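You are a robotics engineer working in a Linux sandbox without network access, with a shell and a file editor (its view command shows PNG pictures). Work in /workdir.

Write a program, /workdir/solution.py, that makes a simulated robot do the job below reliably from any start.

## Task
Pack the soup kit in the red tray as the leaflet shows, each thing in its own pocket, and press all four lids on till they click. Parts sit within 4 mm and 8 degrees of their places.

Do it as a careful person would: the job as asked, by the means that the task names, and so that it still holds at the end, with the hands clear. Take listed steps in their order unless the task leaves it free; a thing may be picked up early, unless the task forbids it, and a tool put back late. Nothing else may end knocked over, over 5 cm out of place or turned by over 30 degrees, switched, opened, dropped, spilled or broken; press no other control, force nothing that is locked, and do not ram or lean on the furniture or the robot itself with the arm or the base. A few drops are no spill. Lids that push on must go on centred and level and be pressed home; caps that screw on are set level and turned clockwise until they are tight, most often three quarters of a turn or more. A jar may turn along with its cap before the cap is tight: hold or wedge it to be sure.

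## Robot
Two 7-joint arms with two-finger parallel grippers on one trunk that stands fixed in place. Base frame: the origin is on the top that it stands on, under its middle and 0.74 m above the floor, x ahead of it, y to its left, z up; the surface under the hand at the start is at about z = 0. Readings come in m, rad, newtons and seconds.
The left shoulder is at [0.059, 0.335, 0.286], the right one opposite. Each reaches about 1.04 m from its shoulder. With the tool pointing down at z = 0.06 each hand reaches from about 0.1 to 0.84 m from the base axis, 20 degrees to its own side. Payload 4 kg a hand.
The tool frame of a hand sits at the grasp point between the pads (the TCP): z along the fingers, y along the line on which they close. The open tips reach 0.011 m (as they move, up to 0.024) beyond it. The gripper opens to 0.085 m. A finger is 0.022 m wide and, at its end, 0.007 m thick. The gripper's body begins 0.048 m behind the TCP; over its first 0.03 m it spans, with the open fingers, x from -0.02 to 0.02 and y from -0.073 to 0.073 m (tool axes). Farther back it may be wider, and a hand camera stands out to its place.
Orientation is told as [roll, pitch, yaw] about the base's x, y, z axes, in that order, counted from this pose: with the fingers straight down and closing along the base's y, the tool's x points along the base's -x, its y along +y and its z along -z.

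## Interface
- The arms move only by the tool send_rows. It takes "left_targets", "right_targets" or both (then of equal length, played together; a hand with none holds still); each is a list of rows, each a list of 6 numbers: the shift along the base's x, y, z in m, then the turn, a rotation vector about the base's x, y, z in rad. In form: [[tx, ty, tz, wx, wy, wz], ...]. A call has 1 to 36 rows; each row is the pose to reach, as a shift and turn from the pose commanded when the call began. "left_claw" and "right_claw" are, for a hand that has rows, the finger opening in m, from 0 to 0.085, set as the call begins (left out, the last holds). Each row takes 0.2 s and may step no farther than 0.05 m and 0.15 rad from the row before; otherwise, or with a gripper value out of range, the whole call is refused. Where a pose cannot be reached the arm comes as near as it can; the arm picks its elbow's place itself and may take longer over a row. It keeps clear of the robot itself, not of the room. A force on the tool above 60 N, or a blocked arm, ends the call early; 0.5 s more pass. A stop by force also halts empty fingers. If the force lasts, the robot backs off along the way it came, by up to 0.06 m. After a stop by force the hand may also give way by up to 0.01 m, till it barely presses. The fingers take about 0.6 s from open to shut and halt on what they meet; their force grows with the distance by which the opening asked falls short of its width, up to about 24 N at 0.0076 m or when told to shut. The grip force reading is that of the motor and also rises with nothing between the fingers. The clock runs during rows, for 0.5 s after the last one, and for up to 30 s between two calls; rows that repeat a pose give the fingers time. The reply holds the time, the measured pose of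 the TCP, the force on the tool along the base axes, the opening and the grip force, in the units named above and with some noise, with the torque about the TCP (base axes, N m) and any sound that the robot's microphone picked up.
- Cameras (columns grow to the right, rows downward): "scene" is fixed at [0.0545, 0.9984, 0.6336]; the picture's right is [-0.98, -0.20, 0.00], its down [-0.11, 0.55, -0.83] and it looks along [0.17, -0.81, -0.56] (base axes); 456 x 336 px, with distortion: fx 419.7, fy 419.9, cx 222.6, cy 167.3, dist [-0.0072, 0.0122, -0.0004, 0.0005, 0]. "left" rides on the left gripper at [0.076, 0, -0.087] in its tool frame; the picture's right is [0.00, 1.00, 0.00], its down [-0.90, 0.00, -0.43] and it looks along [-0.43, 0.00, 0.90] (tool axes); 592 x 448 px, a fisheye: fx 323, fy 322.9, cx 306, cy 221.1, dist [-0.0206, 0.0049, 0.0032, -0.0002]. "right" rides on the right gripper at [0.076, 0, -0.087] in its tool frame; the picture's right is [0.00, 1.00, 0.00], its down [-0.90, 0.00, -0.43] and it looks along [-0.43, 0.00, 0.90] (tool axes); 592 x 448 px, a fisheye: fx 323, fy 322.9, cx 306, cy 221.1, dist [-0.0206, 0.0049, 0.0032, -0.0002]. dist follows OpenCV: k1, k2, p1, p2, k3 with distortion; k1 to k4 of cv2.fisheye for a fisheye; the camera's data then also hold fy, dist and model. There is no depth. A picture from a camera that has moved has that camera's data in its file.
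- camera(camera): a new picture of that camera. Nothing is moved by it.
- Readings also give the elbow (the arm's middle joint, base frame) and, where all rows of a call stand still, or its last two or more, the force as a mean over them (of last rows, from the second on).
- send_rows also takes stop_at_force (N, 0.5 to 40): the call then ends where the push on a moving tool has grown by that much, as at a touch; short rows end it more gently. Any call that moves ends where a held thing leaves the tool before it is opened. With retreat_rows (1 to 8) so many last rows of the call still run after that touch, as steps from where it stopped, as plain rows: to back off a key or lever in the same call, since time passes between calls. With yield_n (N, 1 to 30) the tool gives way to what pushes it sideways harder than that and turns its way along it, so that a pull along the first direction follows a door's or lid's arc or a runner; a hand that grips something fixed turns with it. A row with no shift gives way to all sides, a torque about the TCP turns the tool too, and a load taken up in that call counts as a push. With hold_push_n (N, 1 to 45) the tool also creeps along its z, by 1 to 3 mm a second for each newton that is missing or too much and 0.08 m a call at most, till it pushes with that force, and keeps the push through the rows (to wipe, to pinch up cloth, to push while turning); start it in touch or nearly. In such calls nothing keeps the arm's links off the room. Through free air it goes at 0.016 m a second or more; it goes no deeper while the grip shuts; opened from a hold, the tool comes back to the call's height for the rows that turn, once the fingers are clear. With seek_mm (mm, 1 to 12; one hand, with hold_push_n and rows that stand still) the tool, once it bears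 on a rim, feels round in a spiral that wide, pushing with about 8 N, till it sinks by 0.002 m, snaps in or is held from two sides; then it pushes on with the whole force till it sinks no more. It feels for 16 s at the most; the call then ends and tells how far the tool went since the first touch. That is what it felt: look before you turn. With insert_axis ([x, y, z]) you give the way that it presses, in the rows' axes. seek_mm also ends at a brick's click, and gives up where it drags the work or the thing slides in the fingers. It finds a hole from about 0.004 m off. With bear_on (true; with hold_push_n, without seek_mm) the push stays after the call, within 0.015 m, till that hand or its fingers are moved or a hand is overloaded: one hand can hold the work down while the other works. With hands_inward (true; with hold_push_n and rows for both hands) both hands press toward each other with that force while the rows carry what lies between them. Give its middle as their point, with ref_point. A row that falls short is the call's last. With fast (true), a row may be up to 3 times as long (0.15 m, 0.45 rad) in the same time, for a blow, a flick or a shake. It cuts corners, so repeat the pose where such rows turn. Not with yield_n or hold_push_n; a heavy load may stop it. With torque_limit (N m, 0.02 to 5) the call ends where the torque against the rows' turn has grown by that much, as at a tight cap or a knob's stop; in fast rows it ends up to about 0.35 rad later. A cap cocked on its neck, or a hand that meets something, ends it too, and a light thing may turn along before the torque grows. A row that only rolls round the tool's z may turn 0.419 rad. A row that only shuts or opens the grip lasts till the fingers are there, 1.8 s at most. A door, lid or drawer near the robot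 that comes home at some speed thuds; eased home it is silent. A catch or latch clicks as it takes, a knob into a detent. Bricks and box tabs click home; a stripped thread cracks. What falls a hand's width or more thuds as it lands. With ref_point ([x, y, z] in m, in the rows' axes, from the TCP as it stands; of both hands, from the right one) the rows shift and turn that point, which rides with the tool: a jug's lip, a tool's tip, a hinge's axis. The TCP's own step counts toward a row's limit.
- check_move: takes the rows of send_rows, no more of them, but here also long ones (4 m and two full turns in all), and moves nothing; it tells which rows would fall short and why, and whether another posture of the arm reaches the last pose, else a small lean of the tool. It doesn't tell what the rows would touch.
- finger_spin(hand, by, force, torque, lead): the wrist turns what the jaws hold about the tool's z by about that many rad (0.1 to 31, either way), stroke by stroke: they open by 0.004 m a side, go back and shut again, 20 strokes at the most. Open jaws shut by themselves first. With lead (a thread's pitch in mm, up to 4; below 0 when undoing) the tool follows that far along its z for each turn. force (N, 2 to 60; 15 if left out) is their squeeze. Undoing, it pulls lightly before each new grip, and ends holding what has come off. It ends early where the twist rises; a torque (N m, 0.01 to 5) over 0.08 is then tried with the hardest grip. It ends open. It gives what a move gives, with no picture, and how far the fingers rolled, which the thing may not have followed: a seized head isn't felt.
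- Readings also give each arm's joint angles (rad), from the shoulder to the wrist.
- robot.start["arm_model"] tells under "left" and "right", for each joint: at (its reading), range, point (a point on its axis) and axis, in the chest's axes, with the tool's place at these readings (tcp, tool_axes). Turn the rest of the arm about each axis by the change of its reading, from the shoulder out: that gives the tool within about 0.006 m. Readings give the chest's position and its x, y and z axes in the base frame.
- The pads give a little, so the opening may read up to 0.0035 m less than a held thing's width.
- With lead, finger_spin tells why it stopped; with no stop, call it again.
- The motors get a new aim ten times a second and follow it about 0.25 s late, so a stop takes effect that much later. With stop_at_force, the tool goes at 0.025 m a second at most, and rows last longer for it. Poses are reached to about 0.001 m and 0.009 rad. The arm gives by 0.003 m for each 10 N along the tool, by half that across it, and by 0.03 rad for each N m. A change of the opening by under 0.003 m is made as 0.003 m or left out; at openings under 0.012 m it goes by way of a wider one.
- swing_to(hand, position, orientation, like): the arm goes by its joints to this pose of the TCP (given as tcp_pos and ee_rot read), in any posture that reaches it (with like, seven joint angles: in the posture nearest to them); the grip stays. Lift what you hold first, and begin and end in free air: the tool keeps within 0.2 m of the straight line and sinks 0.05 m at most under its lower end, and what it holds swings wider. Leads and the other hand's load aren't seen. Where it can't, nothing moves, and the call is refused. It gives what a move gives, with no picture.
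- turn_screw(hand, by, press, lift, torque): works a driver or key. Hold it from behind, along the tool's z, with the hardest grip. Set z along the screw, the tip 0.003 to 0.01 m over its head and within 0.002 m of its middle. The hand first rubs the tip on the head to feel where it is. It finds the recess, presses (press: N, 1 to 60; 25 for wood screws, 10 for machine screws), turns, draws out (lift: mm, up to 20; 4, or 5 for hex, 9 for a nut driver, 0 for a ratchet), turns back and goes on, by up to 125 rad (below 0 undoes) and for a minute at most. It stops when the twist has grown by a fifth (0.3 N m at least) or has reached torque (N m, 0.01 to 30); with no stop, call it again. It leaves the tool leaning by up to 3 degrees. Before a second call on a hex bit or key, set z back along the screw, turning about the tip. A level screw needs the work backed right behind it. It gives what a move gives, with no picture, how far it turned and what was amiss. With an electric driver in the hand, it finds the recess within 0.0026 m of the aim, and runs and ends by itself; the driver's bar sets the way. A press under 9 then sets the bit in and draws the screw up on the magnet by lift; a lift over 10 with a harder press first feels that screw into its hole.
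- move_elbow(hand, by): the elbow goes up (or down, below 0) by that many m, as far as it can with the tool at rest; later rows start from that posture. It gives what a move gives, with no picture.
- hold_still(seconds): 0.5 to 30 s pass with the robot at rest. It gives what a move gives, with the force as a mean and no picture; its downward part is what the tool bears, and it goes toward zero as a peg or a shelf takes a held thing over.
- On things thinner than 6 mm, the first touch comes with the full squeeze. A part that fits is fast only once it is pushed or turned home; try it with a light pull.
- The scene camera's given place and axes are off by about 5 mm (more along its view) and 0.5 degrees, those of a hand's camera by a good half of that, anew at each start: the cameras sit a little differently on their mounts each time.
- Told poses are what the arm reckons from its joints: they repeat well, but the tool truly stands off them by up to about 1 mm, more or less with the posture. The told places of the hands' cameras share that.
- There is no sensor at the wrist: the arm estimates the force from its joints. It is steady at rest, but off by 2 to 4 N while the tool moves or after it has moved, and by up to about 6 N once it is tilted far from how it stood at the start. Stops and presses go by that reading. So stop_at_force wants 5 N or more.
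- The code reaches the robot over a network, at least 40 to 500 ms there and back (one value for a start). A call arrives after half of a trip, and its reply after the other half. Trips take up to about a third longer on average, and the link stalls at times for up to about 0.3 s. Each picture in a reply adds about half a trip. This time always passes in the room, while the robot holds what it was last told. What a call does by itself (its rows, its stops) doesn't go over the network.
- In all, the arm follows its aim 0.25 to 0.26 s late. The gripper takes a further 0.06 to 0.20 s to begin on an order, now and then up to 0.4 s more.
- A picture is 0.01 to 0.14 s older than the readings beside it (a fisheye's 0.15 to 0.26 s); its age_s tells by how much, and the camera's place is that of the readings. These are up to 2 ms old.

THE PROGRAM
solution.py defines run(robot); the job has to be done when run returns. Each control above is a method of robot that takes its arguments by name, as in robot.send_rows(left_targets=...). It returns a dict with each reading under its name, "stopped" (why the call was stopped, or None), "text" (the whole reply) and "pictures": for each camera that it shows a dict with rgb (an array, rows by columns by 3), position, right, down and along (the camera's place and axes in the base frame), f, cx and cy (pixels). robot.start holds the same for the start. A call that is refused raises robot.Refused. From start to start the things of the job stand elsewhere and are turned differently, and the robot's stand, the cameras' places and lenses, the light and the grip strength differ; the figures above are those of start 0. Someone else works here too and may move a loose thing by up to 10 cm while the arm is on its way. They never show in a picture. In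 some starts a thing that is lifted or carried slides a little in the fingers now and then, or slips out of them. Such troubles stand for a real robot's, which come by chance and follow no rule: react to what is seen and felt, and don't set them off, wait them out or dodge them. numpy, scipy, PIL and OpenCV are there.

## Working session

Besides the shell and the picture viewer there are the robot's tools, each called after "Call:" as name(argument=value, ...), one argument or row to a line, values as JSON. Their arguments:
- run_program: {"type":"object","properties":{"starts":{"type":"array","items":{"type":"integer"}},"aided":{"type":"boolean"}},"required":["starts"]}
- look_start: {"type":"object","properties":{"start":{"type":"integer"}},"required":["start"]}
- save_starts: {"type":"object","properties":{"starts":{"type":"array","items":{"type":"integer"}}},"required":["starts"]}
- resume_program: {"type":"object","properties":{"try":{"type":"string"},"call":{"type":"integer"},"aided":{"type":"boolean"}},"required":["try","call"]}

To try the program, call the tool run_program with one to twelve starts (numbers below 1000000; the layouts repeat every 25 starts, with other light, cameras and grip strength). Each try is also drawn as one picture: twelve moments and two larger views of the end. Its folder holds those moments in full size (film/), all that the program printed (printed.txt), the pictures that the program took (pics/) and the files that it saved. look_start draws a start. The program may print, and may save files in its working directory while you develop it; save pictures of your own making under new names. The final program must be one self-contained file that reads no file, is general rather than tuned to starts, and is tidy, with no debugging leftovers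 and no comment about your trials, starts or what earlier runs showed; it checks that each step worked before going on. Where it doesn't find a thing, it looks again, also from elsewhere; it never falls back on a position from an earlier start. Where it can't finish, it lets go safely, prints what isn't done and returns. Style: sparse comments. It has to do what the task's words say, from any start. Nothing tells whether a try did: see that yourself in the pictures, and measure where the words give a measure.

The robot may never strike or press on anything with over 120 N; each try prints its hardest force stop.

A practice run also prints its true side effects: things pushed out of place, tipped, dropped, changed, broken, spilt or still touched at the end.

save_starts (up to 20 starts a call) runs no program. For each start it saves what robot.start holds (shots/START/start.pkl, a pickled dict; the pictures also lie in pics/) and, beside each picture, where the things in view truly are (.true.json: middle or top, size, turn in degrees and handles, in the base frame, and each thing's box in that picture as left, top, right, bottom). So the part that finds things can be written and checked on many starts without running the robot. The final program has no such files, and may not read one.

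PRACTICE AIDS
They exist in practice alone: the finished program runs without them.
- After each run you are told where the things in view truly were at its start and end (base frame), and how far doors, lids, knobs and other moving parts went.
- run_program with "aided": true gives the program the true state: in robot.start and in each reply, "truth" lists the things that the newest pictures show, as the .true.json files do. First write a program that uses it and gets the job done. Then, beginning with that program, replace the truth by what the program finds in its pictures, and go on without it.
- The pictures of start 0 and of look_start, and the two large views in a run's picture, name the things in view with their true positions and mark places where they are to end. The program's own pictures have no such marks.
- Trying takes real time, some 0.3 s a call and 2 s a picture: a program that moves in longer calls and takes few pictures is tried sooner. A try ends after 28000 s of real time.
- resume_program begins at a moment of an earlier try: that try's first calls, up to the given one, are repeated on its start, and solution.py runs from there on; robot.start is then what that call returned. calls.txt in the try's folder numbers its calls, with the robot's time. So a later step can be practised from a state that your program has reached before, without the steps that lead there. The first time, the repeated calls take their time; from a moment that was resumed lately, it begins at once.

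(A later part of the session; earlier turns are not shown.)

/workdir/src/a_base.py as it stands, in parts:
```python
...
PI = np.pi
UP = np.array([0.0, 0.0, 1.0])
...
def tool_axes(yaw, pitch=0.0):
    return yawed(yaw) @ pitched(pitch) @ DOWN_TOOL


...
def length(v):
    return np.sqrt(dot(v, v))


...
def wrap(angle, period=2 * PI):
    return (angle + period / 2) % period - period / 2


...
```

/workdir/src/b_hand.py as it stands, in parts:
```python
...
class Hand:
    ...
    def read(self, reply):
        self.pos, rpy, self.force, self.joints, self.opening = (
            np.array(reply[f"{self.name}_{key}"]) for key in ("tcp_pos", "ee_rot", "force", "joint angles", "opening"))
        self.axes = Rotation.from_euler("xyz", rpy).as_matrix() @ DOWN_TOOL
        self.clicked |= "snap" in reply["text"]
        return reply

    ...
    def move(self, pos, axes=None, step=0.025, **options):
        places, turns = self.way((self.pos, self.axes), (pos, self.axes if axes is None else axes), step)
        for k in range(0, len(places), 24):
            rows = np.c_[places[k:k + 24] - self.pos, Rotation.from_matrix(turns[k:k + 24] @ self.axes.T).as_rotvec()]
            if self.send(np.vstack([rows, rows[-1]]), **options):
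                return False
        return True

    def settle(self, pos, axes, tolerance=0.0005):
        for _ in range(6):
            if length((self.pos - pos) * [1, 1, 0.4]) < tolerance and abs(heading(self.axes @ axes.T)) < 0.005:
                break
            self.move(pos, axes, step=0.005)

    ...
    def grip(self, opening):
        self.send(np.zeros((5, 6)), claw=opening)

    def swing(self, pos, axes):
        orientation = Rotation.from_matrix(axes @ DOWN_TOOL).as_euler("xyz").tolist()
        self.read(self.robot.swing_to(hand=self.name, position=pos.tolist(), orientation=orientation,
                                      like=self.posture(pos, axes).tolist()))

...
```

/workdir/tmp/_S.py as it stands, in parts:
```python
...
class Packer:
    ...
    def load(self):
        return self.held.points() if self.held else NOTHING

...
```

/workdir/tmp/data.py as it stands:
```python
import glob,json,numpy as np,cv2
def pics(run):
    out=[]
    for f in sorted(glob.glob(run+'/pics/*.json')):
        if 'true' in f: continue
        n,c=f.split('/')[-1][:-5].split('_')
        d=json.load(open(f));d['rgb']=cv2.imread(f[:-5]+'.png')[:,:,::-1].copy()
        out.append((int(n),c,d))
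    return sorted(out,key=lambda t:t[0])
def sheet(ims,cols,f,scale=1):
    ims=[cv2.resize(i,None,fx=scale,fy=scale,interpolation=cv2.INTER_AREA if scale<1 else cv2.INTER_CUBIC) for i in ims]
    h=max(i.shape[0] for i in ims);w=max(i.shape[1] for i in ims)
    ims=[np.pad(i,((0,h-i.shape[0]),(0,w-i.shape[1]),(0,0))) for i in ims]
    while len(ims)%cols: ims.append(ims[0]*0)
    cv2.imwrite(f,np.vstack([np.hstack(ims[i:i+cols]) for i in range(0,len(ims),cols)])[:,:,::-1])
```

```bash
cd /workdir; ls runs | tail -12; for s in 2 10; do echo == $s; ls runs/029_start$s; tail -5 runs/029_start$s/log.txt; cat runs/029_start$s/printed.txt | tail -5; tail -3 runs/029_start$s/calls.txt | cut -c1-300; done; free -m
```

```text
028_start1
028_start2
028_start6
028_start7
029_start1
029_start10
029_start2
029_start21
029_start3
029_start6
029_start7
029_start9
== 2
calls.txt
film
film.png
log.txt
pics
printed.txt
solution.py
texts.txt
views.jsonl
   0    0.0  recover
   0    0.0  survey [0. 0. 0.]
   1    1.8   grip 85.0 -> at [435.4 527.4 256.4] ax(yaw 0 slant 0) F [ 0.1 -0.1 -0.1] open 85.1 
   2    3.6   grip 85.0 -> at [376.    3.9 311.8] ax(yaw 0 slant 0) F [ 0.   0.  -0.1] open 85.1 
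82 175.6 s swing_to
83 176.7 s send_rows
84 177.0 s camera
== 10
calls.txt
film
film.png
log.txt
pics
printed.txt
solution.py
texts.txt
views.jsonl
   0    0.0  recover
   0    0.0  survey [0. 0. 0.]
   1    1.6   grip 85.0 -> at [439.9 577.5 304.2] ax(yaw 0 slant 0) F [-0.1  0.1  0. ] open 85.3 
   2    3.3   grip 85.0 -> at [376.   14.7 279.9] ax(yaw 0 slant 0) F [ 0.2 -0.4  0.3] open 85.3 
82 157.1 s swing_to
83 157.9 s send_rows
84 158.1 s camera
               total        used        free      shared  buff/cache   available
Mem:            3984         323        3709          13         152        3661
Swap:              0           0           0
```

```bash
cd /workdir; for s in 1 3 7 9; do echo == $s; grep -nE "PRINT|STOPPED|SLIDE" runs/029_start$s/log.txt | cut -c1-220; done
```

```text
== 1
19: 100  185.8    SLIDE white seasoning pot [-2.3 -0.2 -0.6] tilt 1
96: 177  350.8    SLIDE blue seasoning pot [-1.9 -0.9  0.3] tilt 1
177: 282  579.4     SLIDE yellow seasoning pot [-1.2  0.4 14.7] tilt 0
179: 283  580.9    SLIDE yellow seasoning pot [-1.4 -0.5 12.3] tilt 0
180: 286  586.1    SLIDE yellow seasoning pot [-1.4 -0.8  9.3] tilt 0
197: 313  649.9  PRINT Trouble: the pot lid was missed
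224: 409  894.5     SLIDE blue seasoning pot [-0.6 -0.3 17.1] tilt 0
225: 410  896.3     SLIDE blue seasoning pot [ 0.  -0.6 14.2] tilt 0
227: 413  901.0    SLIDE blue seasoning pot [ 0.1  0.1 11.1] tilt 0
244: 430  945.7    SLIDE white fish ball [-1.9 -0.8  0.1] tilt 1
296: 492 1066.8      SLIDE white fish ball [2.  0.  0.3] tilt 2
396: 607 1298.0    SLIDE black soup ball [-2.2 -0.   0.6] tilt 1
445: 657 1410.6    SLIDE black soup ball [-0.3  0.1  2.1] tilt 9
531: 747 1575.7     STOPPED stopped in row 5 (left hand): the held thing left the tool; the commanded pose is now the measured one
532: 747 1575.7  PRINT Trouble: stopped in row 5 (left hand): the held thing left the tool; the commanded pose is now the measured one
616: 901 1909.5     SLIDE small lime [ 0.2 -0.1 -3.1] tilt 154
== 3
154: 298  539.9     SLIDE yellow seasoning pot [ 0.6  0.6 14.3] tilt 0
156: 299  541.0    SLIDE yellow seasoning pot [ 0.5 -0.2 12.4] tilt 0
502: 724 1290.9    SLIDE dumpling [-0.5  0.6 -2.3] tilt 2
530: 768 1371.7     STOPPED stopped in row 5 (left hand): the held thing left the tool; the commanded pose is now the measured one
531: 768 1371.7  PRINT Trouble: stopped in row 5 (left hand): the held thing left the tool; the commanded pose is now the measured one
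542: 854 1553.6  PRINT Trouble: the dumpling is not where it was
552: 940 1738.0  PRINT Trouble: the dumpling is not where it was
562:1026 1923.3  PRINT Trouble: the dumpling is not where it was
564:1029 1931.6  PRINT Not done: dumpling, lime, egg, tray lid
== 7
72: 156  317.7  PRINT Trouble: the blue pot has moved
150: 328  721.5     SLIDE pot lid [ 0.8  0.  -2. ] tilt 2
176: 360  787.7     SLIDE yellow seasoning pot [-0.2  0.3 13.7] tilt 0
178: 363  792.7    SLIDE yellow seasoning pot [-0.3 -0.6 11.8] tilt 0
202: 398  892.5     SLIDE blue seasoning pot [ 0.7  0.2 14.1] tilt 0
204: 400  895.9    SLIDE blue seasoning pot [ 0.8  1.1 11.9] tilt 0
484: 706 1566.9     STOPPED stopped in row 5 (left hand): the held thing left the tool; the commanded pose is now the measured one
485: 706 1566.9  PRINT Trouble: stopped in row 5 (left hand): the held thing left the tool; the commanded pose is now the measured one
506: 781 1757.8    SLIDE fried tofu piece [-2.4 -0.4  0. ] tilt 1
510: 784 1763.1  PRINT Trouble: the tofu is not where it was in the fingers
535: 865 1962.5     STOPPED stopped in row 5 (left hand): the held thing left the tool; the commanded pose is now the measured one
536: 865 1962.5  PRINT Trouble: stopped in row 5 (left hand): the held thing left the tool; the commanded pose is now the measured one
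539: 868 1969.8  PRINT Not done: tofu, tofu, dumpling, dumpling, lime, egg, tray lid
== 9
19: 107  231.2    SLIDE white seasoning pot [ 2.3 -0.4 -2.7] tilt 0
174: 318  587.2     SLIDE yellow seasoning pot [-0.9  0.2 13.3] tilt 0
176: 320  589.7    SLIDE yellow seasoning pot [-2.2  0.7 11.8] tilt 0
200: 356  652.2     SLIDE blue seasoning pot [ 0.8  0.  17.3] tilt 0
201: 358  655.1     SLIDE blue seasoning pot [-0.1  0.1 14.4] tilt 0
203: 359  656.2    SLIDE blue seasoning pot [-0.6 -0.4 12.3] tilt 0
224: 384  706.3      SLIDE white fish ball [-2.2 -0.3 -0.2] tilt 1
344: 526  967.2    SLIDE black soup ball [-1.9  0.6  0.1] tilt 2
582: 810 1458.4  PRINT Trouble: the lime was missed
602: 888 1616.5  PRINT Trouble: the lime was missed
622: 964 1772.9  PRINT Trouble: the lime was missed
642:1041 1930.9  PRINT Trouble: the lime was missed
645:1046 1944.2  PRINT Not done: lime, egg, tray lid
```

```bash
cd /workdir; sed -n 186,200p runs/029_start1/log.txt | cut -c1-230; echo; sed -n 516,534p runs/029_start1/log.txt | cut -c1-230; echo == 3; sed -n 514,545p runs/029_start3/log.txt | cut -c1-260
```

```text
 288  591.4   use left
 292  602.5   grip 58.0 -> at [329.7 539.4 299.6] ax(yaw -90 slant 6) F [-1.2 -0.1 -0.1] open 58.3 
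 298  619.2   locate <pot lid [ 127.9 -225.4    4.5] tilt 0 yaw 0 s0.47> 
 298  619.2   plan [<left off [-3.   0.  19.4] pitch 0>, [[ 127.2 -222.5   23.9], ax(yaw -75 slant 0)], True] 
 298  619.2   pick <pot lid [ 127.9 -225.4    4.5] tilt 0 yaw 0 s0.47> <left off [-3.   0.  19.4] pitch 0> [ 127.2 -222.5   23.9] ax(yaw -75 slant 0)
 299  622.7    grip 58.0 -> at [ 194.3 -263.5   87.7] ax(yaw -30 slant 0) F [-1.9  1.3 -1.2] open 58.3 
 308  637.9    settle err [-0.4  0.8  0.6] 
 310  638.9    fit in pick <pot lid [ 127.9 -223.8    4.5] tilt 0 yaw 0 s0.36> moved [-0.1  1.6  0. ] colour 0.00 
 312  647.5    lower True to [ 127.2 -222.5   23.9] at [ 127.  -221.7   23.8] ax(yaw -75 slant 0) F [-1.7 -1.   1.6] open 58.3 
 312  647.5    settle err [-0.2  0.8 -0.1] 
 313  649.9    grip 0.0 -> at [ 127.2 -222.2   23.8] ax(yaw -75 slant 0) F [-2.   0.2  0. ] open 0.0 
 313  649.9  PRINT Trouble: the pot lid was missed
 313  649.9  recover
 314  652.0   grip 5.0 -> at [ 127.4 -222.2   24.1] ax(yaw -75 slant 0) F [-2.1  0.2 -1.1] open 6.1 
 315  654.7  survey [-12.1  17.6   0. ]

 736 1553.9     fit in check_pocket <tofu [327.7 130.5  25. ] tilt 0 yaw 91 s0.73> moved [ 1.8 -0.1  0. ] colour 0.03  | true fried tofu piece [-0.7 -0.5  0. ]
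 736 1553.9     fit in check_pocket <tofu [326.6 129.7  24.1] tilt 9 yaw 90 s0.76> moved [-1.2 -0.8 -0.9] colour 0.03  | true fried tofu piece [0.4 0.3 0.9]
 736 1553.9  transfer 14
 736 1553.9   plan [<left off [ 3.  0. 19.] pitch 0>, [[482.7 368.1  43. ], ax(yaw 45 slant 0)], True] 
 736 1553.9   use left
 737 1557.0   grip 42.0 -> at [395.8 201.6  88.6] ax(yaw 45 slant 17) F [-1.6 -0.2 -0.1] open 42.4 
 740 1560.6   locate <dumpling [480.8 365.6  24. ] tilt 0 yaw 0 s0.73> | true dumpling [-0.8  0.4  0. ] 
 740 1560.6   plan [<left off [ 3.  0. 19.] pitch 0>, [[483.  367.7  43. ], ax(yaw 45 slant 0)], True] 
 740 1560.6   pick <dumpling [480.8 365.6  24. ] tilt 0 yaw 0 s0.73> <left off [ 3.  0. 19.] pitch 0> [483.  367.7  43. ] ax(yaw 45 slant 0)
 741 1563.2    grip 42.0 -> at [534.4 419.6 107.1] ax(yaw 45 slant 0) F [-1.9 -0.7  0.2] open 42.4 
 742 1564.8    settle err [-0.1 -0.5  0.1] 
 744 1565.8    fit in pick <dumpling [480.2 365.6  24. ] tilt 0 yaw 0 s0.75> moved [-0.6  0.1  0. ] colour 0.15  | true dumpling [-0.2  0.4  0. ]
 745 1571.4    lower True to [483.  367.7  43. ] at [482.9 368.5  42.8] ax(yaw 45 slant 0) F [-1.1  0.2  0.4] open 42.4 
 745 1571.4    settle err [-0.1  0.8 -0.2] 
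 746 1573.4    grip 32.0 -> at [483.  368.4  42.9] ax(yaw 45 slant 0) F [-0.3 -1.5  0.9] open 32.5 
 747 1575.7     STOPPED stopped in row 5 (left hand): the held thing left the tool; the commanded pose is now the measured one
 747 1575.7  PRINT Trouble: stopped in row 5 (left hand): the held thing left the tool; the commanded pose is now the measured one
 747 1575.7  recover
 748 1577.7   grip 33.3 -> at [483.  368.4  43.3] ax(yaw 45 slant 0) F [-0.3 -1.5  0.8] open 33.3 
== 3
 740 1315.0     track_tray 382.7 172.1 0.05 
 740 1315.0     fit in check_pocket <dumpling [370.3  86.9  27. ] tilt 0 yaw 90 s0.71> moved [-0.5 -1.2  0. ] colour 0.15  | true dumpling [-0.3 -0.9 -0. ]
 740 1315.0     fit in check_pocket <dumpling [369.7  86.6  26.6] tilt 3 yaw 90 s0.72> moved [-0.6 -0.2 -0.4] colour 0.13  | true dumpling [ 0.3 -0.6  0.4]
 740 1315.0  transfer 15
 740 1315.0   plan [<left off [ 0.  0. 19.] pitch 56>, [[442.6 562.6  30.6], ax(yaw -90 slant 34)], False] 
 740 1315.0   use left
 741 1318.1   grip 42.0 -> at [369.1  81.6  95.2] ax(yaw -105 slant 0) F [ 0.6  1.6 -1.9] open 42.4 
 760 1350.6   locate <dumpling [443.3 551.8  14.8] tilt 90 yaw 92 s0.36> | true dumpling [-0.3  1.2 -0.8] 
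 760 1350.6   plan [<left off [ 0.  0. 19.] pitch 56>, [[443.  562.4  30.6], ax(yaw -88 slant 34)], False] 
 760 1350.6   pick <dumpling [443.3 551.8  14.8] tilt 90 yaw 92 s0.36> <left off [ 0.  0. 19.] pitch 56> [443.  562.4  30.6] ax(yaw -88 slant 34)
 761 1354.9    grip 42.0 -> at [461.4 551.8  86.8] ax(yaw 180 slant 17) F [-0.2  0.1 -1.1] open 42.4 
 762 1359.9    settle err [-0.4 -0.3  0.4] 
 764 1360.7    fit in pick <dumpling [443.1 552.9  14.8] tilt 90 yaw 92 s0.70> moved [-0.2  1.1  0. ] colour 0.35  | true dumpling [-0.1  0.1 -0.8]
 766 1368.2    lower True to [443.  562.4  30.6] at [442.  562.4  30.8] ax(yaw -88 slant 34) F [-0.9  0.6  0.3] open 42.4 
 766 1368.2    settle err [-1.   0.   0.2] 
 767 1370.0    grip 32.0 -> at [442.  562.4  30.8] ax(yaw -88 slant 34) F [-1.   0.   0.3] open 32.4 
 768 1371.7     STOPPED stopped in row 5 (left hand): the held thing left the tool; the commanded pose is now the measured one
 768 1371.7  PRINT Trouble: stopped in row 5 (left hand): the held thing left the tool; the commanded pose is now the measured one
 768 1371.7  recover
 769 1373.4   grip 30.2 -> at [442.1 562.6  30.9] ax(yaw -88 slant 34) F [-1.   0.1  0.4] open 30.0 
 770 1375.8  survey [-12.1  17.6   0. ]
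 772 1380.1   grip 85.0 -> at [329.5 540.8 299.8] ax(yaw -90 slant 6) F [ 0.3  1.3 -0.2] open 85.2 
 773 1382.1   grip 85.0 -> at [ 400.  -400.5  299.2] ax(yaw -180 slant 0) F [-1.5  1.6  1. ] open 84.8 
 831 1491.4     found 4 of 4 trli(420,-82,31)0.52 eg(470,458,21)0.82 li(316,556,13)0.81 du(441,551,14)t89 0.47
 831 1491.4  transfer 15
 831 1491.4   plan [<left off [ 0.  0. 19.] pitch 45>, [[441.5 564.9  28.2], ax(yaw 91 slant 45)], False] 
 831 1491.4   use left
 832 1507.6   grip 42.0 -> at [318.1 385.6 217.2] ax(yaw -90 slant 14) F [0.8 1.8 0.1] open 41.6 
 854 1553.6  PRINT Trouble: the dumpling is not where it was
 854 1553.6  recover
 855 1556.4  survey [  4.6 -28.5   0. ]
 858 1563.4   grip 85.0 -> at [329.7 539.7 299.7] ax(yaw -90 slant 6) F [-0.4  0.8 -0.8] open 85.2 
```

```bash
cd /workdir; echo == 7; sed -n 470,537p runs/029_start7/log.txt | cut -c1-230; echo == 9; sed -n 568,604p runs/029_start9/log.txt | cut -c1-230
```

```text
== 7
 690 1537.3     fit in check_pocket <black ball [363.9 173.4  25.7] tilt 0 yaw 90 s0.74> moved [-0.1 -0.  -0.3] colour 0.03  | true black soup ball [ 0.1 -0.4  0.3]
 690 1537.3  transfer 12
 690 1537.3   plan [<left off [ 0.  0. 28.] pitch 0>, [[391.  331.6  50. ], ax(yaw 156 slant 0)], True] 
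 690 1537.3   use left
 691 1540.4   grip 42.0 -> at [359.  171.8  94.4] ax(yaw -180 slant 0) F [ 3.   0.7 -1. ] open 42.4 
 695 1545.7   locate <tofu [391.5 331.5  22. ] tilt 0 yaw -25 s0.80> | true fried tofu piece [-0.5 -0.5  0. ] 
 695 1545.7   plan [<left off [ 0.  0. 28.] pitch 0>, [[391.5 331.5  50. ], ax(yaw 155 slant 0)], True] 
 695 1545.7   pick <tofu [391.5 331.5  22. ] tilt 0 yaw -25 s0.80> <left off [ 0.  0. 28.] pitch 0> [391.5 331.5  50. ] ax(yaw 155 slant 0)
 696 1549.0    grip 42.0 -> at [332.1 380.2 104.4] ax(yaw 141 slant 0) F [ 2.1  1.8 -0.4] open 42.4 
 700 1554.7    settle err [-0.1 -0.2 -0.1] 
 702 1555.9    fit in pick <tofu [391.6 331.3  22. ] tilt 0 yaw -25 s0.79> moved [ 0.1 -0.2  0. ] colour 0.02  | true fried tofu piece [-0.6 -0.3  0. ]
 703 1561.3    lower True to [391.5 331.5  50. ] at [392.2 331.3  49.7] ax(yaw 156 slant 0) F [ 2.2  0.8 -0.5] open 42.4 
 704 1562.7    settle err [-0.   0.4  0. ] 
 705 1564.8    grip 32.0 -> at [391.5 331.8  50. ] ax(yaw 155 slant 0) F [ 2.   0.7 -0.1] open 32.4 
 706 1566.9     STOPPED stopped in row 5 (left hand): the held thing left the tool; the commanded pose is now the measured one
 706 1566.9  PRINT Trouble: stopped in row 5 (left hand): the held thing left the tool; the commanded pose is now the measured one
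 706 1566.9  recover
 707 1569.0   grip 30.2 -> at [391.5 331.8  50. ] ax(yaw 155 slant 0) F [1.  0.5 0.3] open 30.0 
 708 1571.2  survey [  4.6 -28.5   0. ]
 710 1578.6   grip 85.0 -> at [330.  539.7 300.4] ax(yaw -90 slant 6) F [ 2.5  0.2 -1.2] open 85.2 
 711 1581.1   grip 85.0 -> at [ 400.1 -400.6  299.9] ax(yaw 180 slant 0) F [-0.9  1.  -1.6] open 84.8 
 769 1712.2     found 7 of 7 trli(419,-82,31)0.56 li(368,457,23)0.78 eg(474,583,11)0.75 to(391,403,22)0.66 du(469,406,24)0.62 du(485,346,24)0.60 to(391,332,22)0.54
 769 1712.2  transfer 12
 769 1712.2   plan [<left off [ 0.  0. 28.] pitch 0>, [[391.3 332.4  50. ], ax(yaw -114 slant 0)], True] 
 769 1712.2   use left
 770 1736.1   grip 42.0 -> at [334.7 339.  216.3] ax(yaw -90 slant 14) F [2.7 1.2 0.1] open 42.4 
 773 1739.9   locate <tofu [392.7 333.9  22. ] tilt 0 yaw -24 s0.56> | true fried tofu piece [-1.7 -1.9  0. ] 
 773 1739.9   plan [<left off [ 0.  0. 28.] pitch 0>, [[392.7 333.9  50. ], ax(yaw -114 slant 0)], True] 
 773 1739.9   pick <tofu [392.7 333.9  22. ] tilt 0 yaw -24 s0.56> <left off [ 0.  0. 28.] pitch 0> [392.7 333.9  50. ] ax(yaw -114 slant 0)
 774 1742.8    grip 42.0 -> at [360.8 263.4 105.3] ax(yaw -114 slant 0) F [ 2.2  1.7 -0.3] open 42.4 
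 775 1744.5    settle err [ 0.2 -0.  -0.2] 
 777 1745.7    fit in pick <tofu [391.1 330.1  22. ] tilt 0 yaw -24 s0.57> moved [-1.6 -3.8  0. ] colour 0.01  | true fried tofu piece [-0.1  1.9  0. ]
 778 1751.0    lower True to [392.7 333.9  50. ] at [392.7 333.5  49.7] ax(yaw -114 slant 0) F [ 2.2  0.5 -1.6] open 42.4 
 778 1751.0    settle err [-0.  -0.4 -0.3] 
 779 1753.1    grip 32.0 -> at [392.7 333.5  49.9] ax(yaw -114 slant 0) F [ 2.2  0.9 -0.9] open 31.6 
 780 1755.3    grip 25.0 -> at [392.8 333.5  50.3] ax(yaw -114 slant 0) F [2.1 1.  0.3] open 25.6 
 781 1757.8    SLIDE fried tofu piece [-2.4 -0.4  0. ] tilt 1
 781 1757.8   put_in 12
 784 1763.1    held fried tofu piece true offset in tool [-1.4 -0.8  0.2] open 25.6
 784 1763.1    fit in check_hold <tofu [354.8  54.4  93.9] tilt 0 yaw -90 s0.25> moved [0.  0.  8.7] colour 0.51  | true fried tofu piece [-0.8 -1.4 -8.9]
 784 1763.1  PRINT Trouble: the tofu is not where it was in the fingers
 784 1763.1  recover
 784 1763.1   set_aside <tofu [392.7 333.9  22. ] tilt 0 yaw -24 s0.56>
 786 1769.2     settle err [-0.2  0.1  0.3] 
 786 1769.2    bring [[370.  339.9  51.3], ax(yaw -90 slant 0)] 
 788 1776.7    lower True to [370.  339.9  51.3] at [370.  339.6  51.3] ax(yaw -90 slant 0) F [2.1 1.5 0.9] open 25.6 
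 788 1776.7    let_go
 789 1778.8     grip 33.0 -> at [369.8 339.5  51.2] ax(yaw -90 slant 0) F [1.9 1.6 1. ] open 33.6 
 791 1783.2  survey [ 4.6 28.5  0. ]
 793 1788.6   grip 85.0 -> at [329.6 539.9 300.3] ax(yaw -90 slant 6) F [ 1.7  1.2 -0.6] open 84.8 
 794 1790.5   grip 85.0 -> at [ 399.9 -400.1  299.5] ax(yaw 180 slant 0) F [ 0.2  0.4 -3. ] open 84.8 
 852 1921.8     found 7 of 7 trli(419,-82,31)0.57 eg(474,583,11)0.79 li(368,457,23)0.77 to(391,404,22)0.69 du(484,346,24)0.63 du(469,405,24)0.60 to(368,337,22)0.58
 852 1921.8  transfer 12
 852 1921.8   plan [<left off [ 0.  0. 28.] pitch 0>, [[368.9 337.6  50. ], ax(yaw -90 slant 0)], True] 
 852 1921.8   use left
 853 1940.9   grip 42.0 -> at [334.7 396.9 216.7] ax(yaw -90 slant 14) F [ 2.4  2.9 -1.2] open 42.0 
 856 1944.3   locate <tofu [369.5 339.3  22. ] tilt 0 yaw 0 s0.56> | true fried tofu piece [-0.5 -2.3  0. ] 
 856 1944.3   plan [<left off [ 0.  0. 28.] pitch 0>, [[369.5 339.3  50. ], ax(yaw -90 slant 0)], True] 
 856 1944.3   pick <tofu [369.5 339.3  22. ] tilt 0 yaw 0 s0.56> <left off [ 0.  0. 28.] pitch 0> [369.5 339.3  50. ] ax(yaw -90 slant 0)
 857 1947.2    grip 42.0 -> at [368.4 261.3 105.4] ax(yaw -90 slant 0) F [3.  1.9 1.2] open 42.4 
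 860 1951.7    settle err [-0.3 -0.   0.4] 
 862 1952.8    fit in pick <tofu [369.5 339.3  22. ] tilt 0 yaw 0 s0.56> moved [-0.1 -0.   0. ] colour 0.00  | true fried tofu piece [-0.5 -2.3  0. ]
 863 1958.1    lower True to [369.5 339.3  50. ] at [369.5 339.4  49.7] ax(yaw -90 slant 0) F [ 2.5  1.3 -1.9] open 42.0 
 863 1958.1    settle err [-0.   0.1 -0.3] 
 864 1960.2    grip 32.0 -> at [369.8 339.4  49.9] ax(yaw -90 slant 0) F [ 2.7  1.1 -1.8] open 32.0 
 865 1962.5     STOPPED stopped in row 5 (left hand): the held thing left the tool; the commanded pose is now the measured one
 865 1962.5  PRINT Trouble: stopped in row 5 (left hand): the held thing left the tool; the commanded pose is now the measured one
 865 1962.5  recover
== 9
 797 1436.7     fit in check_pocket <dumpling [371.6 131.8  25.8] tilt 4 yaw 90 s0.72> moved [-1.  -0.6 -1.2] colour 0.09  | true dumpling [ 0.4 -0.8  1.2]
 797 1436.7  transfer 16
 797 1436.7   plan [<left off [-3.  0. 19.] pitch 0>, [[350.1 594.1  32. ], ax(yaw -135 slant 0)], True] 
 797 1436.7   use left
 798 1439.0   grip 38.6 -> at [370.4 124.9  94.9] ax(yaw -105 slant 0) F [-1.7  0.3 -0.4] open 38.9 
 801 1443.0   locate <lime [348.4 592.1  13. ] tilt 0 yaw 0 s0.85> | true small lime [-0.4 -0.1  0. ] 
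 801 1443.0   plan [<left off [-3.  0. 19.] pitch 0>, [[350.6 594.2  32. ], ax(yaw -135 slant 0)], True] 
 801 1443.0   pick <lime [348.4 592.1  13. ] tilt 0 yaw 0 s0.85> <left off [-3.  0. 19.] pitch 0> [350.6 594.2  32. ] ax(yaw -135 slant 0)
 802 1445.0    grip 38.6 -> at [328.  518.6  96.5] ax(yaw -105 slant 0) F [-0.5 -0.1 -2.1] open 38.9 
 805 1448.6    settle err [-0.3 -0.2  0.3] 
 807 1449.4    fit in pick <lime [348.7 592.3  13. ] tilt 0 yaw 0 s0.82> moved [0.3 0.2 0. ] colour 0.04  | true small lime [-0.7 -0.3  0. ]
 809 1456.4    lower True to [350.6 594.2  32. ] at [350.9 595.   32. ] ax(yaw -135 slant 0) F [-0.5  0.3  0.4] open 38.9 
 809 1456.4    settle err [0.3 0.8 0. ] 
 810 1458.4    grip 0.0 -> at [350.9 594.9  32. ] ax(yaw -135 slant 0) F [-0.4  0.3  0.4] open 20.8 
 810 1458.4  PRINT Trouble: the lime was missed
 810 1458.4  recover
 811 1460.1   grip 25.8 -> at [350.9 594.9  32. ] ax(yaw -135 slant 0) F [-0.4  0.3  0.3] open 26.1 
 812 1462.3  survey [-12.1  17.6   0. ]
 814 1467.0   grip 85.0 -> at [330.2 540.1 299.8] ax(yaw -90 slant 6) F [-0.5  0.2 -0.7] open 85.1 
 815 1469.2   grip 85.0 -> at [ 399.2 -399.4  299. ] ax(yaw 180 slant 0) F [ 0.2  0.9 -0.4] open 85.1 
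 873 1577.7     found 3 of 3 trli(362,-75,31)0.54 eg(574,419,11)0.81 li(347,592,13)0.74
 873 1577.7  transfer 16
 873 1577.7   plan [<left off [-3.  0. 19.] pitch 0>, [[349.3 590.5  32. ], ax(yaw 135 slant 0)], True] 
 873 1577.7   use left
 874 1591.9   grip 38.6 -> at [317.9 385.1 216.7] ax(yaw -90 slant 14) F [-0.7 -0.1 -1.1] open 38.3 
 878 1600.0   locate <lime [348.  592.6  13. ] tilt 0 yaw 0 s0.61> | true small lime [-0.  -0.6  0. ] 
 878 1600.0   plan [<left off [-3.  0. 19.] pitch 0>, [[350.2 590.4  32. ], ax(yaw 135 slant 0)], True] 
 878 1600.0   pick <lime [348.  592.6  13. ] tilt 0 yaw 0 s0.61> <left off [-3.  0. 19.] pitch 0> [350.2 590.4  32. ] ax(yaw 135 slant 0)
 879 1602.1    grip 38.6 -> at [328.3 665.3  96.6] ax(yaw 105 slant 0) F [-0.8  0.7 -1.4] open 38.3 
 883 1606.8    settle err [0.4 0.1 0.3] 
 885 1607.5    fit in pick <lime [348.1 592.5  13. ] tilt 0 yaw 0 s0.73> moved [ 0.1 -0.   0. ] colour 0.07  | true small lime [-0.1 -0.5  0. ]
 887 1614.6    lower True to [350.2 590.4  32. ] at [349.5 590.8  31.9] ax(yaw 135 slant 0) F [-1.4 -0.5 -2.1] open 38.3 
 887 1614.6    settle err [-0.7  0.4 -0.1] 
 888 1616.5    grip 0.0 -> at [349.4 590.7  31.9] ax(yaw 135 slant 0) F [-0.9 -0.5 -1.8] open 21.1 
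 888 1616.5  PRINT Trouble: the lime was missed
 888 1616.5  recover
 889 1618.3   grip 26.1 -> at [349.4 590.7  31.8] ax(yaw 135 slant 0) F [-0.9 -0.5 -1.9] open 26.1 
```

```bash
cd /workdir; grep -E "^(74[5-8]) " runs/029_start1/texts.txt | cut -c1-500; echo; grep -E "^(76[6-9]) " runs/029_start3/texts.txt| cut -c1-500; echo; grep -E "^(70[4-7]|78[0-1]|865) " runs/029_start7/texts.txt| cut -c1-500; echo;  grep -E "^(809|81[0-1]|888) " runs/029_start9/texts.txt| cut -c1-500; for s in 1 3 6 7 9; do echo == $s; grep -E "grip (0|25)\.0" runs/029_start$s/log.txt | awk '{printf "%s:%s ", $1, $NF}'; echo; grep HEARD runs/029_start$s/log.txt | cut -c1-150; done; cat runs/029_start7/printed.txt
```

```text
747 send_rows ['stopped in row 5 (left hand): the held thing left the tool; the commanded pose is now the measured one']

768 send_rows ['stopped in row 5 (left hand): the held thing left the tool; the commanded pose is now the measured one']

706 send_rows ['stopped in row 5 (left hand): the held thing left the tool; the commanded pose is now the measured one']
865 send_rows ['stopped in row 5 (left hand): the held thing left the tool; the commanded pose is now the measured one']

== 1
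99:39.1 128:40.1 158:39.1 175:40.5 217:45.6 256:45.6 273:45.2 313:0.0 391:44.8 429:27.2 463:26.4 482:26.4 520:28.3 550:26.0 586:27.6 606:27.6 635:28.3 655:27.6 690:26.4 719:26.4 823:26.0 855:26.0 890:25.3 934:24.3 961:23.6 
 235  458.4    HEARD snap
 286  586.1    HEARD snap
 413  901.0    HEARD snap
== 3
102:40.4 147:39.6 188:40.4 211:40.4 253:45.6 287:45.2 326:45.6 356:26.8 386:26.0 410:25.6 446:28.0 471:26.8 502:27.2 541:27.2 561:27.2 594:25.6 612:26.0 640:26.0 679:26.0 722:25.6 
 273  496.1    HEARD snap
 302  545.3    HEARD snap
 341  630.3    HEARD snap
== 6
106:40.3 125:40.3 162:40.3 198:39.7 241:44.8 281:45.4 303:45.1 342:45.1 388:26.9 419:26.2 442:25.6 481:27.5 519:27.2 536:27.2 568:26.2 587:26.9 628:27.2 652:27.2 692:26.2 724:26.2 755:25.3 788:25.9 819:25.6 850:23.7 
 255  551.9    HEARD snap
 318  681.6    HEARD snap
 371  786.1    HEARD snap
== 7
101:39.6 132:39.6 235:39.6 273:45.6 326:45.2 346:45.2 385:45.6 421:26.8 453:26.8 473:25.6 507:28.0 527:28.4 553:28.0 571:27.6 610:25.6 626:25.2 655:27.2 674:26.8 780:25.6 
 302  665.0    HEARD snap
 364  794.7    HEARD snap
 401  897.6    HEARD snap
== 9
106:40.3 122:40.3 162:40.3 205:39.3 226:39.3 259:45.2 303:45.5 339:45.2 378:26.7 415:26.1 433:26.1 470:26.7 490:26.7 524:28.1 554:26.7 573:28.1 607:27.1 623:27.1 652:25.1 699:26.1 743:25.7 782:25.7 810:20.8 888:21.1 964:20.1 1041:21.1 
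 278  515.2    HEARD snap
 321  591.1    HEARD snap
 361  659.0    HEARD snap
156 Trouble: the blue pot has moved
706 Trouble: stopped in row 5 (left hand): the held thing left the tool; the commanded pose is now the measured one
784 Trouble: the tofu is not where it was in the fingers
865 Trouble: stopped in row 5 (left hand): the held thing left the tool; the commanded pose is now the measured one
868 Not done: tofu, tofu, dumpling, dumpling, lime, egg, tray lid
calls 868 t 1969.8 cpu 201
```

```bash
cd /workdir; cat tmp/mk.py tmp/ed.py; cat tmp/dev.py | head -80; sed -n 700,708p runs/029_start7/calls.txt; python3 - <<'E'
import json,glob
f=sorted(glob.glob('/workdir/shots/7/pics/*true.json'))
print(f)
d=json.load(open(f[0]))
print(type(d)); 
L=d if isinstance(d,list) else d.get('things',d)
for o in L[:16]: print(o)
E
```

```text
# python3 tmp/mk.py [extra.py]  -> solution.py
import sys,glob
s=''.join(open(f).read()+'\n\n' for f in sorted(glob.glob('/workdir/src/[a-y]_*.py'))).rstrip()+'\n'
for f in sys.argv[1:]: s+='\n\n'+open(f).read()
open('/workdir/solution.py','w').write(s)
def sub(f,a,b,n=1):
    f='/workdir/'+f
    s=open(f).read(); assert s.count(a)>=1,(f,a); open(f,'w').write(s.replace(a,b) if n==0 else s.replace(a,b,n))
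A,B,C,D,E,F=('src/%s.py'%n for n in 'a_base b_hand c_things d_world e_plan f_job'.split());G='tmp/dbg.py'
import sys,glob,types,numpy as np,cv2
sys.path.insert(0,'/workdir/tmp')
from data import pics,sheet
from tab import things as truth
def source(): return ''.join(open(f).read()+'\n\n' for f in sorted(glob.glob('/workdir/src/[a-y]_*.py'))).rstrip()+'\n'
S=types.ModuleType('S');sys.modules['S']=S
open('/workdir/tmp/_S.py','w').write(source())
exec(compile(source(),'/workdir/tmp/_S.py','exec'),S.__dict__)
CAMAX=np.array([[0,1,0],[-0.9028,0,-0.43],[-0.43,0,0.9028]])
class FakeHand:
    def __init__(s,n): s.name=n;s.mount=np.zeros(7);s.gain=np.ones(3);s.opening=0.085
    def view(s,d,opening=0.085):
        A=np.array([d['right'],d['down'],d['along']]);s.axes=A.T@CAMAX;s.pos=np.array(d['position'])-s.axes@S.CAMERA_AT;s.opening=opening
        return S.View(d,s)
RUNS={int(r.split('start')[1]):r for r in glob.glob('/workdir/runs/00[78]_start*')}
def survey(s):
    H={n:FakeHand(n) for n in ('left','right')}
    V=[H[c].view(d) for n,c,d in pics(RUNS[s]) if n]
    t0=S.find_tray(V)
    T=[]
    for n,idx in (('right',(2,3,4,5,6)),('left',(10,11,12,13))):
        T.append(S.fit_tray([V[i] for i in idx],t0,True))
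    for v in V: v.mount(v.hand.mount)
    return V,H,t0,T
def u8(a): return np.clip(a,0,255).astype('u1')
def top(a): return np.ascontiguousarray(a[::-1,::-1])
RUNS2={int(r.split('start')[1]):r for r in glob.glob('/workdir/runs/015_start*')}
def views(run):
    H={n:FakeHand(n) for n in ('left','right')}
    return [H[c].view(d) for n,c,d in pics(run) if n],H
KN={'black soup ball':'BLACK_BALL','white fish ball':'WHITE_BALL','small lime':'LIME','braised quail egg':'EGG','fried tofu piece':'TOFU','dumpling':'DUMPLING','white seasoning pot':'WHITE_POT','yellow seasoning pot':'YELLOW_POT','blue seasoning pot':'BLUE_POT','pot lid':'POT_LID'}
KN={k:getattr(S,v) for k,v in KN.items()}
np.set_printoptions(precision=2,suppress=True,linewidth=200)
def survey2(s):
    V,H=views(RUNS2[s]);t0=S.find_tray(V[:7])
    T=[S.fit_tray([V[i] for i in idx],t0,True) for idx in (range(7,15),range(15,23))]
    for v in V: v.mount(v.hand.mount)
    return V,H,t0,T
def anysurvey(s): return survey2(s) if s in RUNS2 else survey(s)
def draw(im,proj,th,col=(255,255,0),eye=None):
    p,t,w=S.outline(th.kind,th.pos[None],th.axes[None],th.pos+S.UP*5 if eye is None else eye)
    for u in proj(p[0][w[0]>0]): cv2.circle(im,tuple(np.round(u).astype(int)),0,col,-1)
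def topview(V,things,f=2,G=None):
    G=G or S.Grid((0.02,-0.42),(0.65,0.68),0.002/f)
    rgb,seen=G.mosaic(V,0.02);im=top(u8(rgb))
    pr=lambda p:(np.array(im.shape[:2])-1-(p[...,:2]-G.lo)/G.step)[...,::-1]
    for t in things:
        draw(im,pr,t);cv2.putText(im,'%s %.2f %d'%(''.join(w[:2] for w in t.kind.name.split()),t.score,np.degrees(t.tilt)),tuple((pr(t.pos)+[-30,-25]).astype(int)),0,.4,(0,0,255))
    return im
import json,os,pickle
def shots(run):
    """call number -> picture file"""
    f=sorted((p for p in glob.glob(run+'/pics/*.png') if not os.path.basename(p).startswith('000')),key=lambda p:int(os.path.basename(p).split('_')[0]))
    calls=[int(l.split()[0]) for l in open(run+'/calls.txt') if l.split()[-1]=='camera']
    return dict(zip(calls[-len(f):],f))
def pic(f):
    d=json.load(open(f[:-4]+'.json'));d['rgb']=cv2.imread(f)[:,:,::-1].copy();return d
class Run:
    def __init__(s,run):
        s.run=run if '/' in str(run) else glob.glob('/workdir/runs/%03d_*'%int(run))[0]
        s.f=shots(s.run);s.H={n:FakeHand(n) for n in ('left','right')};s.meta={}
        if os.path.exists(s.run+'/views.jsonl'):
            s.meta={m['n']:m for m in map(json.loads,open(s.run+'/views.jsonl'))}
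            s.f=dict(zip(s.meta,list(s.f.values())[-len(s.meta):]))
            for m in s.meta.values(): s.H[m['hand']].mount=np.array(m['mount'])
        else:
            c=list(s.f);V=[s.view(n) for n in c[:27]];t0=S.find_tray(V[:7])
            for a in (V[7:15],V[15:23]): s.tray=S.fit_tray(a,t0,True)
    def view(s,n,opening=0.085):
        f=s.f[n];h=s.H[f.split('_')[-1][:-4]];d=pic(f)
        if n in s.meta:
            m=s.meta[n];h.pos,h.axes,h.opening,h.gain=np.array(m['pos']),np.array(m['axes']),m['opening'],np.array(m['gain']);v=S.View(d,h)
            v.truth=m.get('truth')
        else: v=h.view(d,opening)
        v.raw=d['rgb'];return v
def crop(v,pos,r=50,z=4,things=()):
    c=np.round(v.project(np.array(pos))).astype(int)
    im=np.pad(v.raw,((200,200),(200,200),(0,0)))[c[1]+200-r:c[1]+200+r,c[0]+200-r:c[0]+200+r]
    im=np.ascontiguousarray(cv2.resize(im,None,fx=z,fy=z,interpolation=cv2.INTER_CUBIC))
    for t in things: draw(im,lambda p:(v.project(p)-c+r+0.5)*z-0.5,t,eye=v.pos)
700 1554.7 s send_rows
701 1555.9 s send_rows
702 1556.3 s camera
703 1561.3 s send_rows
704 1562.7 s send_rows
705 1564.8 s send_rows
706 1566.9 s send_rows
707 1569.0 s send_rows
708 1571.2 s send_rows
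['/workdir/shots/7/pics/000_left.true.json', '/workdir/shots/7/pics/000_right.true.json', '/workdir/shots/7/pics/000_scene.true.json']
<class 'dict'>
{'name': 'black soup ball', 'centre': [0.278, 0.422, 0.023], 'size': [0.028, 0.028, 0.026], 'yaw': 177.0, 'tilt': 0, 'foot_top_z': [0.01, 0.036], 'box': [183, -45, 216, -15]}
{'name': 'black soup ball', 'centre': [0.155, 0.411, 0.013], 'size': [0.028, 0.028, 0.026], 'yaw': 171.0, 'tilt': 0, 'foot_top_z': [0.0, 0.026], 'box': [181, -124, 217, -97]}
{'name': 'black soup ball', 'centre': [0.229, 0.482, 0.023], 'size': [0.028, 0.028, 0.026], 'yaw': -78.0, 'tilt': 0, 'foot_top_z': [0.01, 0.036], 'box': [239, -86, 272, -60]}
{'name': 'white fish ball', 'centre': [0.311, 0.335, 0.023], 'size': [0.028, 0.028, 0.026], 'yaw': -89.0, 'tilt': 0, 'foot_top_z': [0.01, 0.036], 'box': [112, -5, 146, 27]}
{'name': 'white fish ball', 'centre': [0.157, 0.336, 0.013], 'size': [0.028, 0.028, 0.026], 'yaw': 140.0, 'tilt': 0, 'foot_top_z': [0.0, 0.026], 'box': [120, -111, 162, -78]}
{'name': 'white fish ball', 'centre': [0.145, 0.509, 0.013], 'size': [0.028, 0.028, 0.026], 'yaw': -124.0, 'tilt': 0, 'foot_top_z': [0.0, 0.026], 'box': [270, -136, 298, -114]}
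{'name': 'fried tofu piece', 'centre': [0.391, 0.331, 0.022], 'size': [0.03, 0.03, 0.024], 'yaw': -115.0, 'tilt': 0, 'foot_top_z': [0.01, 0.034], 'box': [109, 56, 147, 95]}
{'name': 'fried tofu piece', 'centre': [0.391, 0.404, 0.022], 'size': [0.03, 0.03, 0.024], 'yaw': -99.0, 'tilt': 0, 'foot_top_z': [0.01, 0.034], 'box': [166, 50, 202, 85]}
{'name': 'dumpling', 'centre': [0.485, 0.346, 0.024], 'size': [0.03, 0.03, 0.028], 'yaw': -136.0, 'tilt': 0, 'foot_top_z': [0.01, 0.038], 'box': [129, 138, 160, 169]}
{'name': 'dumpling', 'centre': [0.469, 0.406, 0.024], 'size': [0.03, 0.03, 0.028], 'yaw': -80.0, 'tilt': 0, 'foot_top_z': [0.01, 0.038], 'box': [172, 122, 204, 153]}
{'name': 'small lime', 'centre': [0.368, 0.457, 0.023], 'size': [0.028, 0.028, 0.026], 'yaw': 163.0, 'tilt': 0, 'foot_top_z': [0.01, 0.036], 'box': [216, 28, 245, 55]}
{'name': 'braised quail egg', 'centre': [0.474, 0.583, 0.012], 'size': [0.024, 0.024, 0.023], 'yaw': -22.0, 'tilt': 45, 'foot_top_z': [-0.007, 0.03], 'box': [337, 125, 359, 147]}
{'name': 'white seasoning pot', 'centre': [0.156, 0.25, 0.013], 'size': [0.041, 0.041, 0.026], 'yaw': 72.0, 'tilt': 0, 'foot_top_z': [0.0, 0.026], 'box': [52, -105, 118, -46]}
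{'name': 'yellow seasoning pot', 'centre': [0.139, 0.152, 0.013], 'size': [0.041, 0.041, 0.026], 'yaw': 43.0, 'tilt': 0, 'foot_top_z': [0.0, 0.026], 'box': [4, -85, 64, -28]}
{'name': 'blue seasoning pot', 'centre': [0.229, 0.172, 0.023], 'size': [0.041, 0.041, 0.026], 'yaw': 43.0, 'tilt': 0, 'foot_top_z': [0.01, 0.036], 'box': [8, -44, 64, 16]}
{'name': 'pot lid', 'centre': [0.134, 0.014, 0.005], 'size': [0.046, 0.046, 0.009], 'yaw': -100.0, 'tilt': 0, 'foot_top_z': [0.0, 0.009]}
```

```bash
cd /workdir; cat > tmp/g1.py <<'E'
def run(robot):
    hand = Hand(robot, "left")
    L = open("log.txt", "w")
    hand.swing(np.array([0.33, 0.40, 0.30]), tool_axes(-PI / 2))
    T = robot.camera(camera="scene")["truth"]
    seen = set()
    for o in T:
        n = o["name"]
        if "pot" in n or n in seen or o["tilt"] > 3 and "ball" not in n and "lime" not in n and "egg" not in n or o["centre"][0] < 0.21 or o["centre"][0] > 0.52: continue
        seen.add(n)
        c = np.array(o["centre"]); w = o["size"][0]
        yaw = wrap(np.radians(o["yaw"]) + PI / 2, PI / 2) - PI / 2
        ax = tool_axes(yaw)
        pos = c + UP * (0.022 if "tofu" in n else 0.019)
        hand.move(np.r_[hand.pos[:2], 0.12]); hand.grip(w + 0.012)
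        hand.move(np.r_[c[:2], 0.12], ax); hand.move(pos + UP * 0.01, ax); hand.settle(pos, ax)
        print("==", n, o, file=L, flush=True)
        out = []
        for d in (0, 1, 2, 3, 4, 5, 6, 7, 9):
            hand.grip(w + 0.004)
            r = hand.read(robot.send_rows(left_targets=np.zeros((5, 6)).tolist(), left_claw=w - d / 1000))
            r2 = hand.read(robot.send_rows(left_targets=np.zeros((4, 6)).tolist()))
            t = min(r2["truth"], key=lambda o: length(np.array(o["centre"]) - c))
            print("ask %.1f: %.1f F %.1f | %.1f F %.1f" % (w * 1000 - d, r["left_opening"] * 1000, r["left_finger_force"], r2["left_opening"] * 1000, r2["left_finger_force"]), r["stopped"], r.get("heard"), t["size"], [k for k in t if k not in o], file=L, flush=True)
        hand.grip(w + 0.012)
E
cat src/a_base.py src/b_hand.py tmp/g1.py > solution.py; python3 -c "
import solution"
```

```text
(no output)
```

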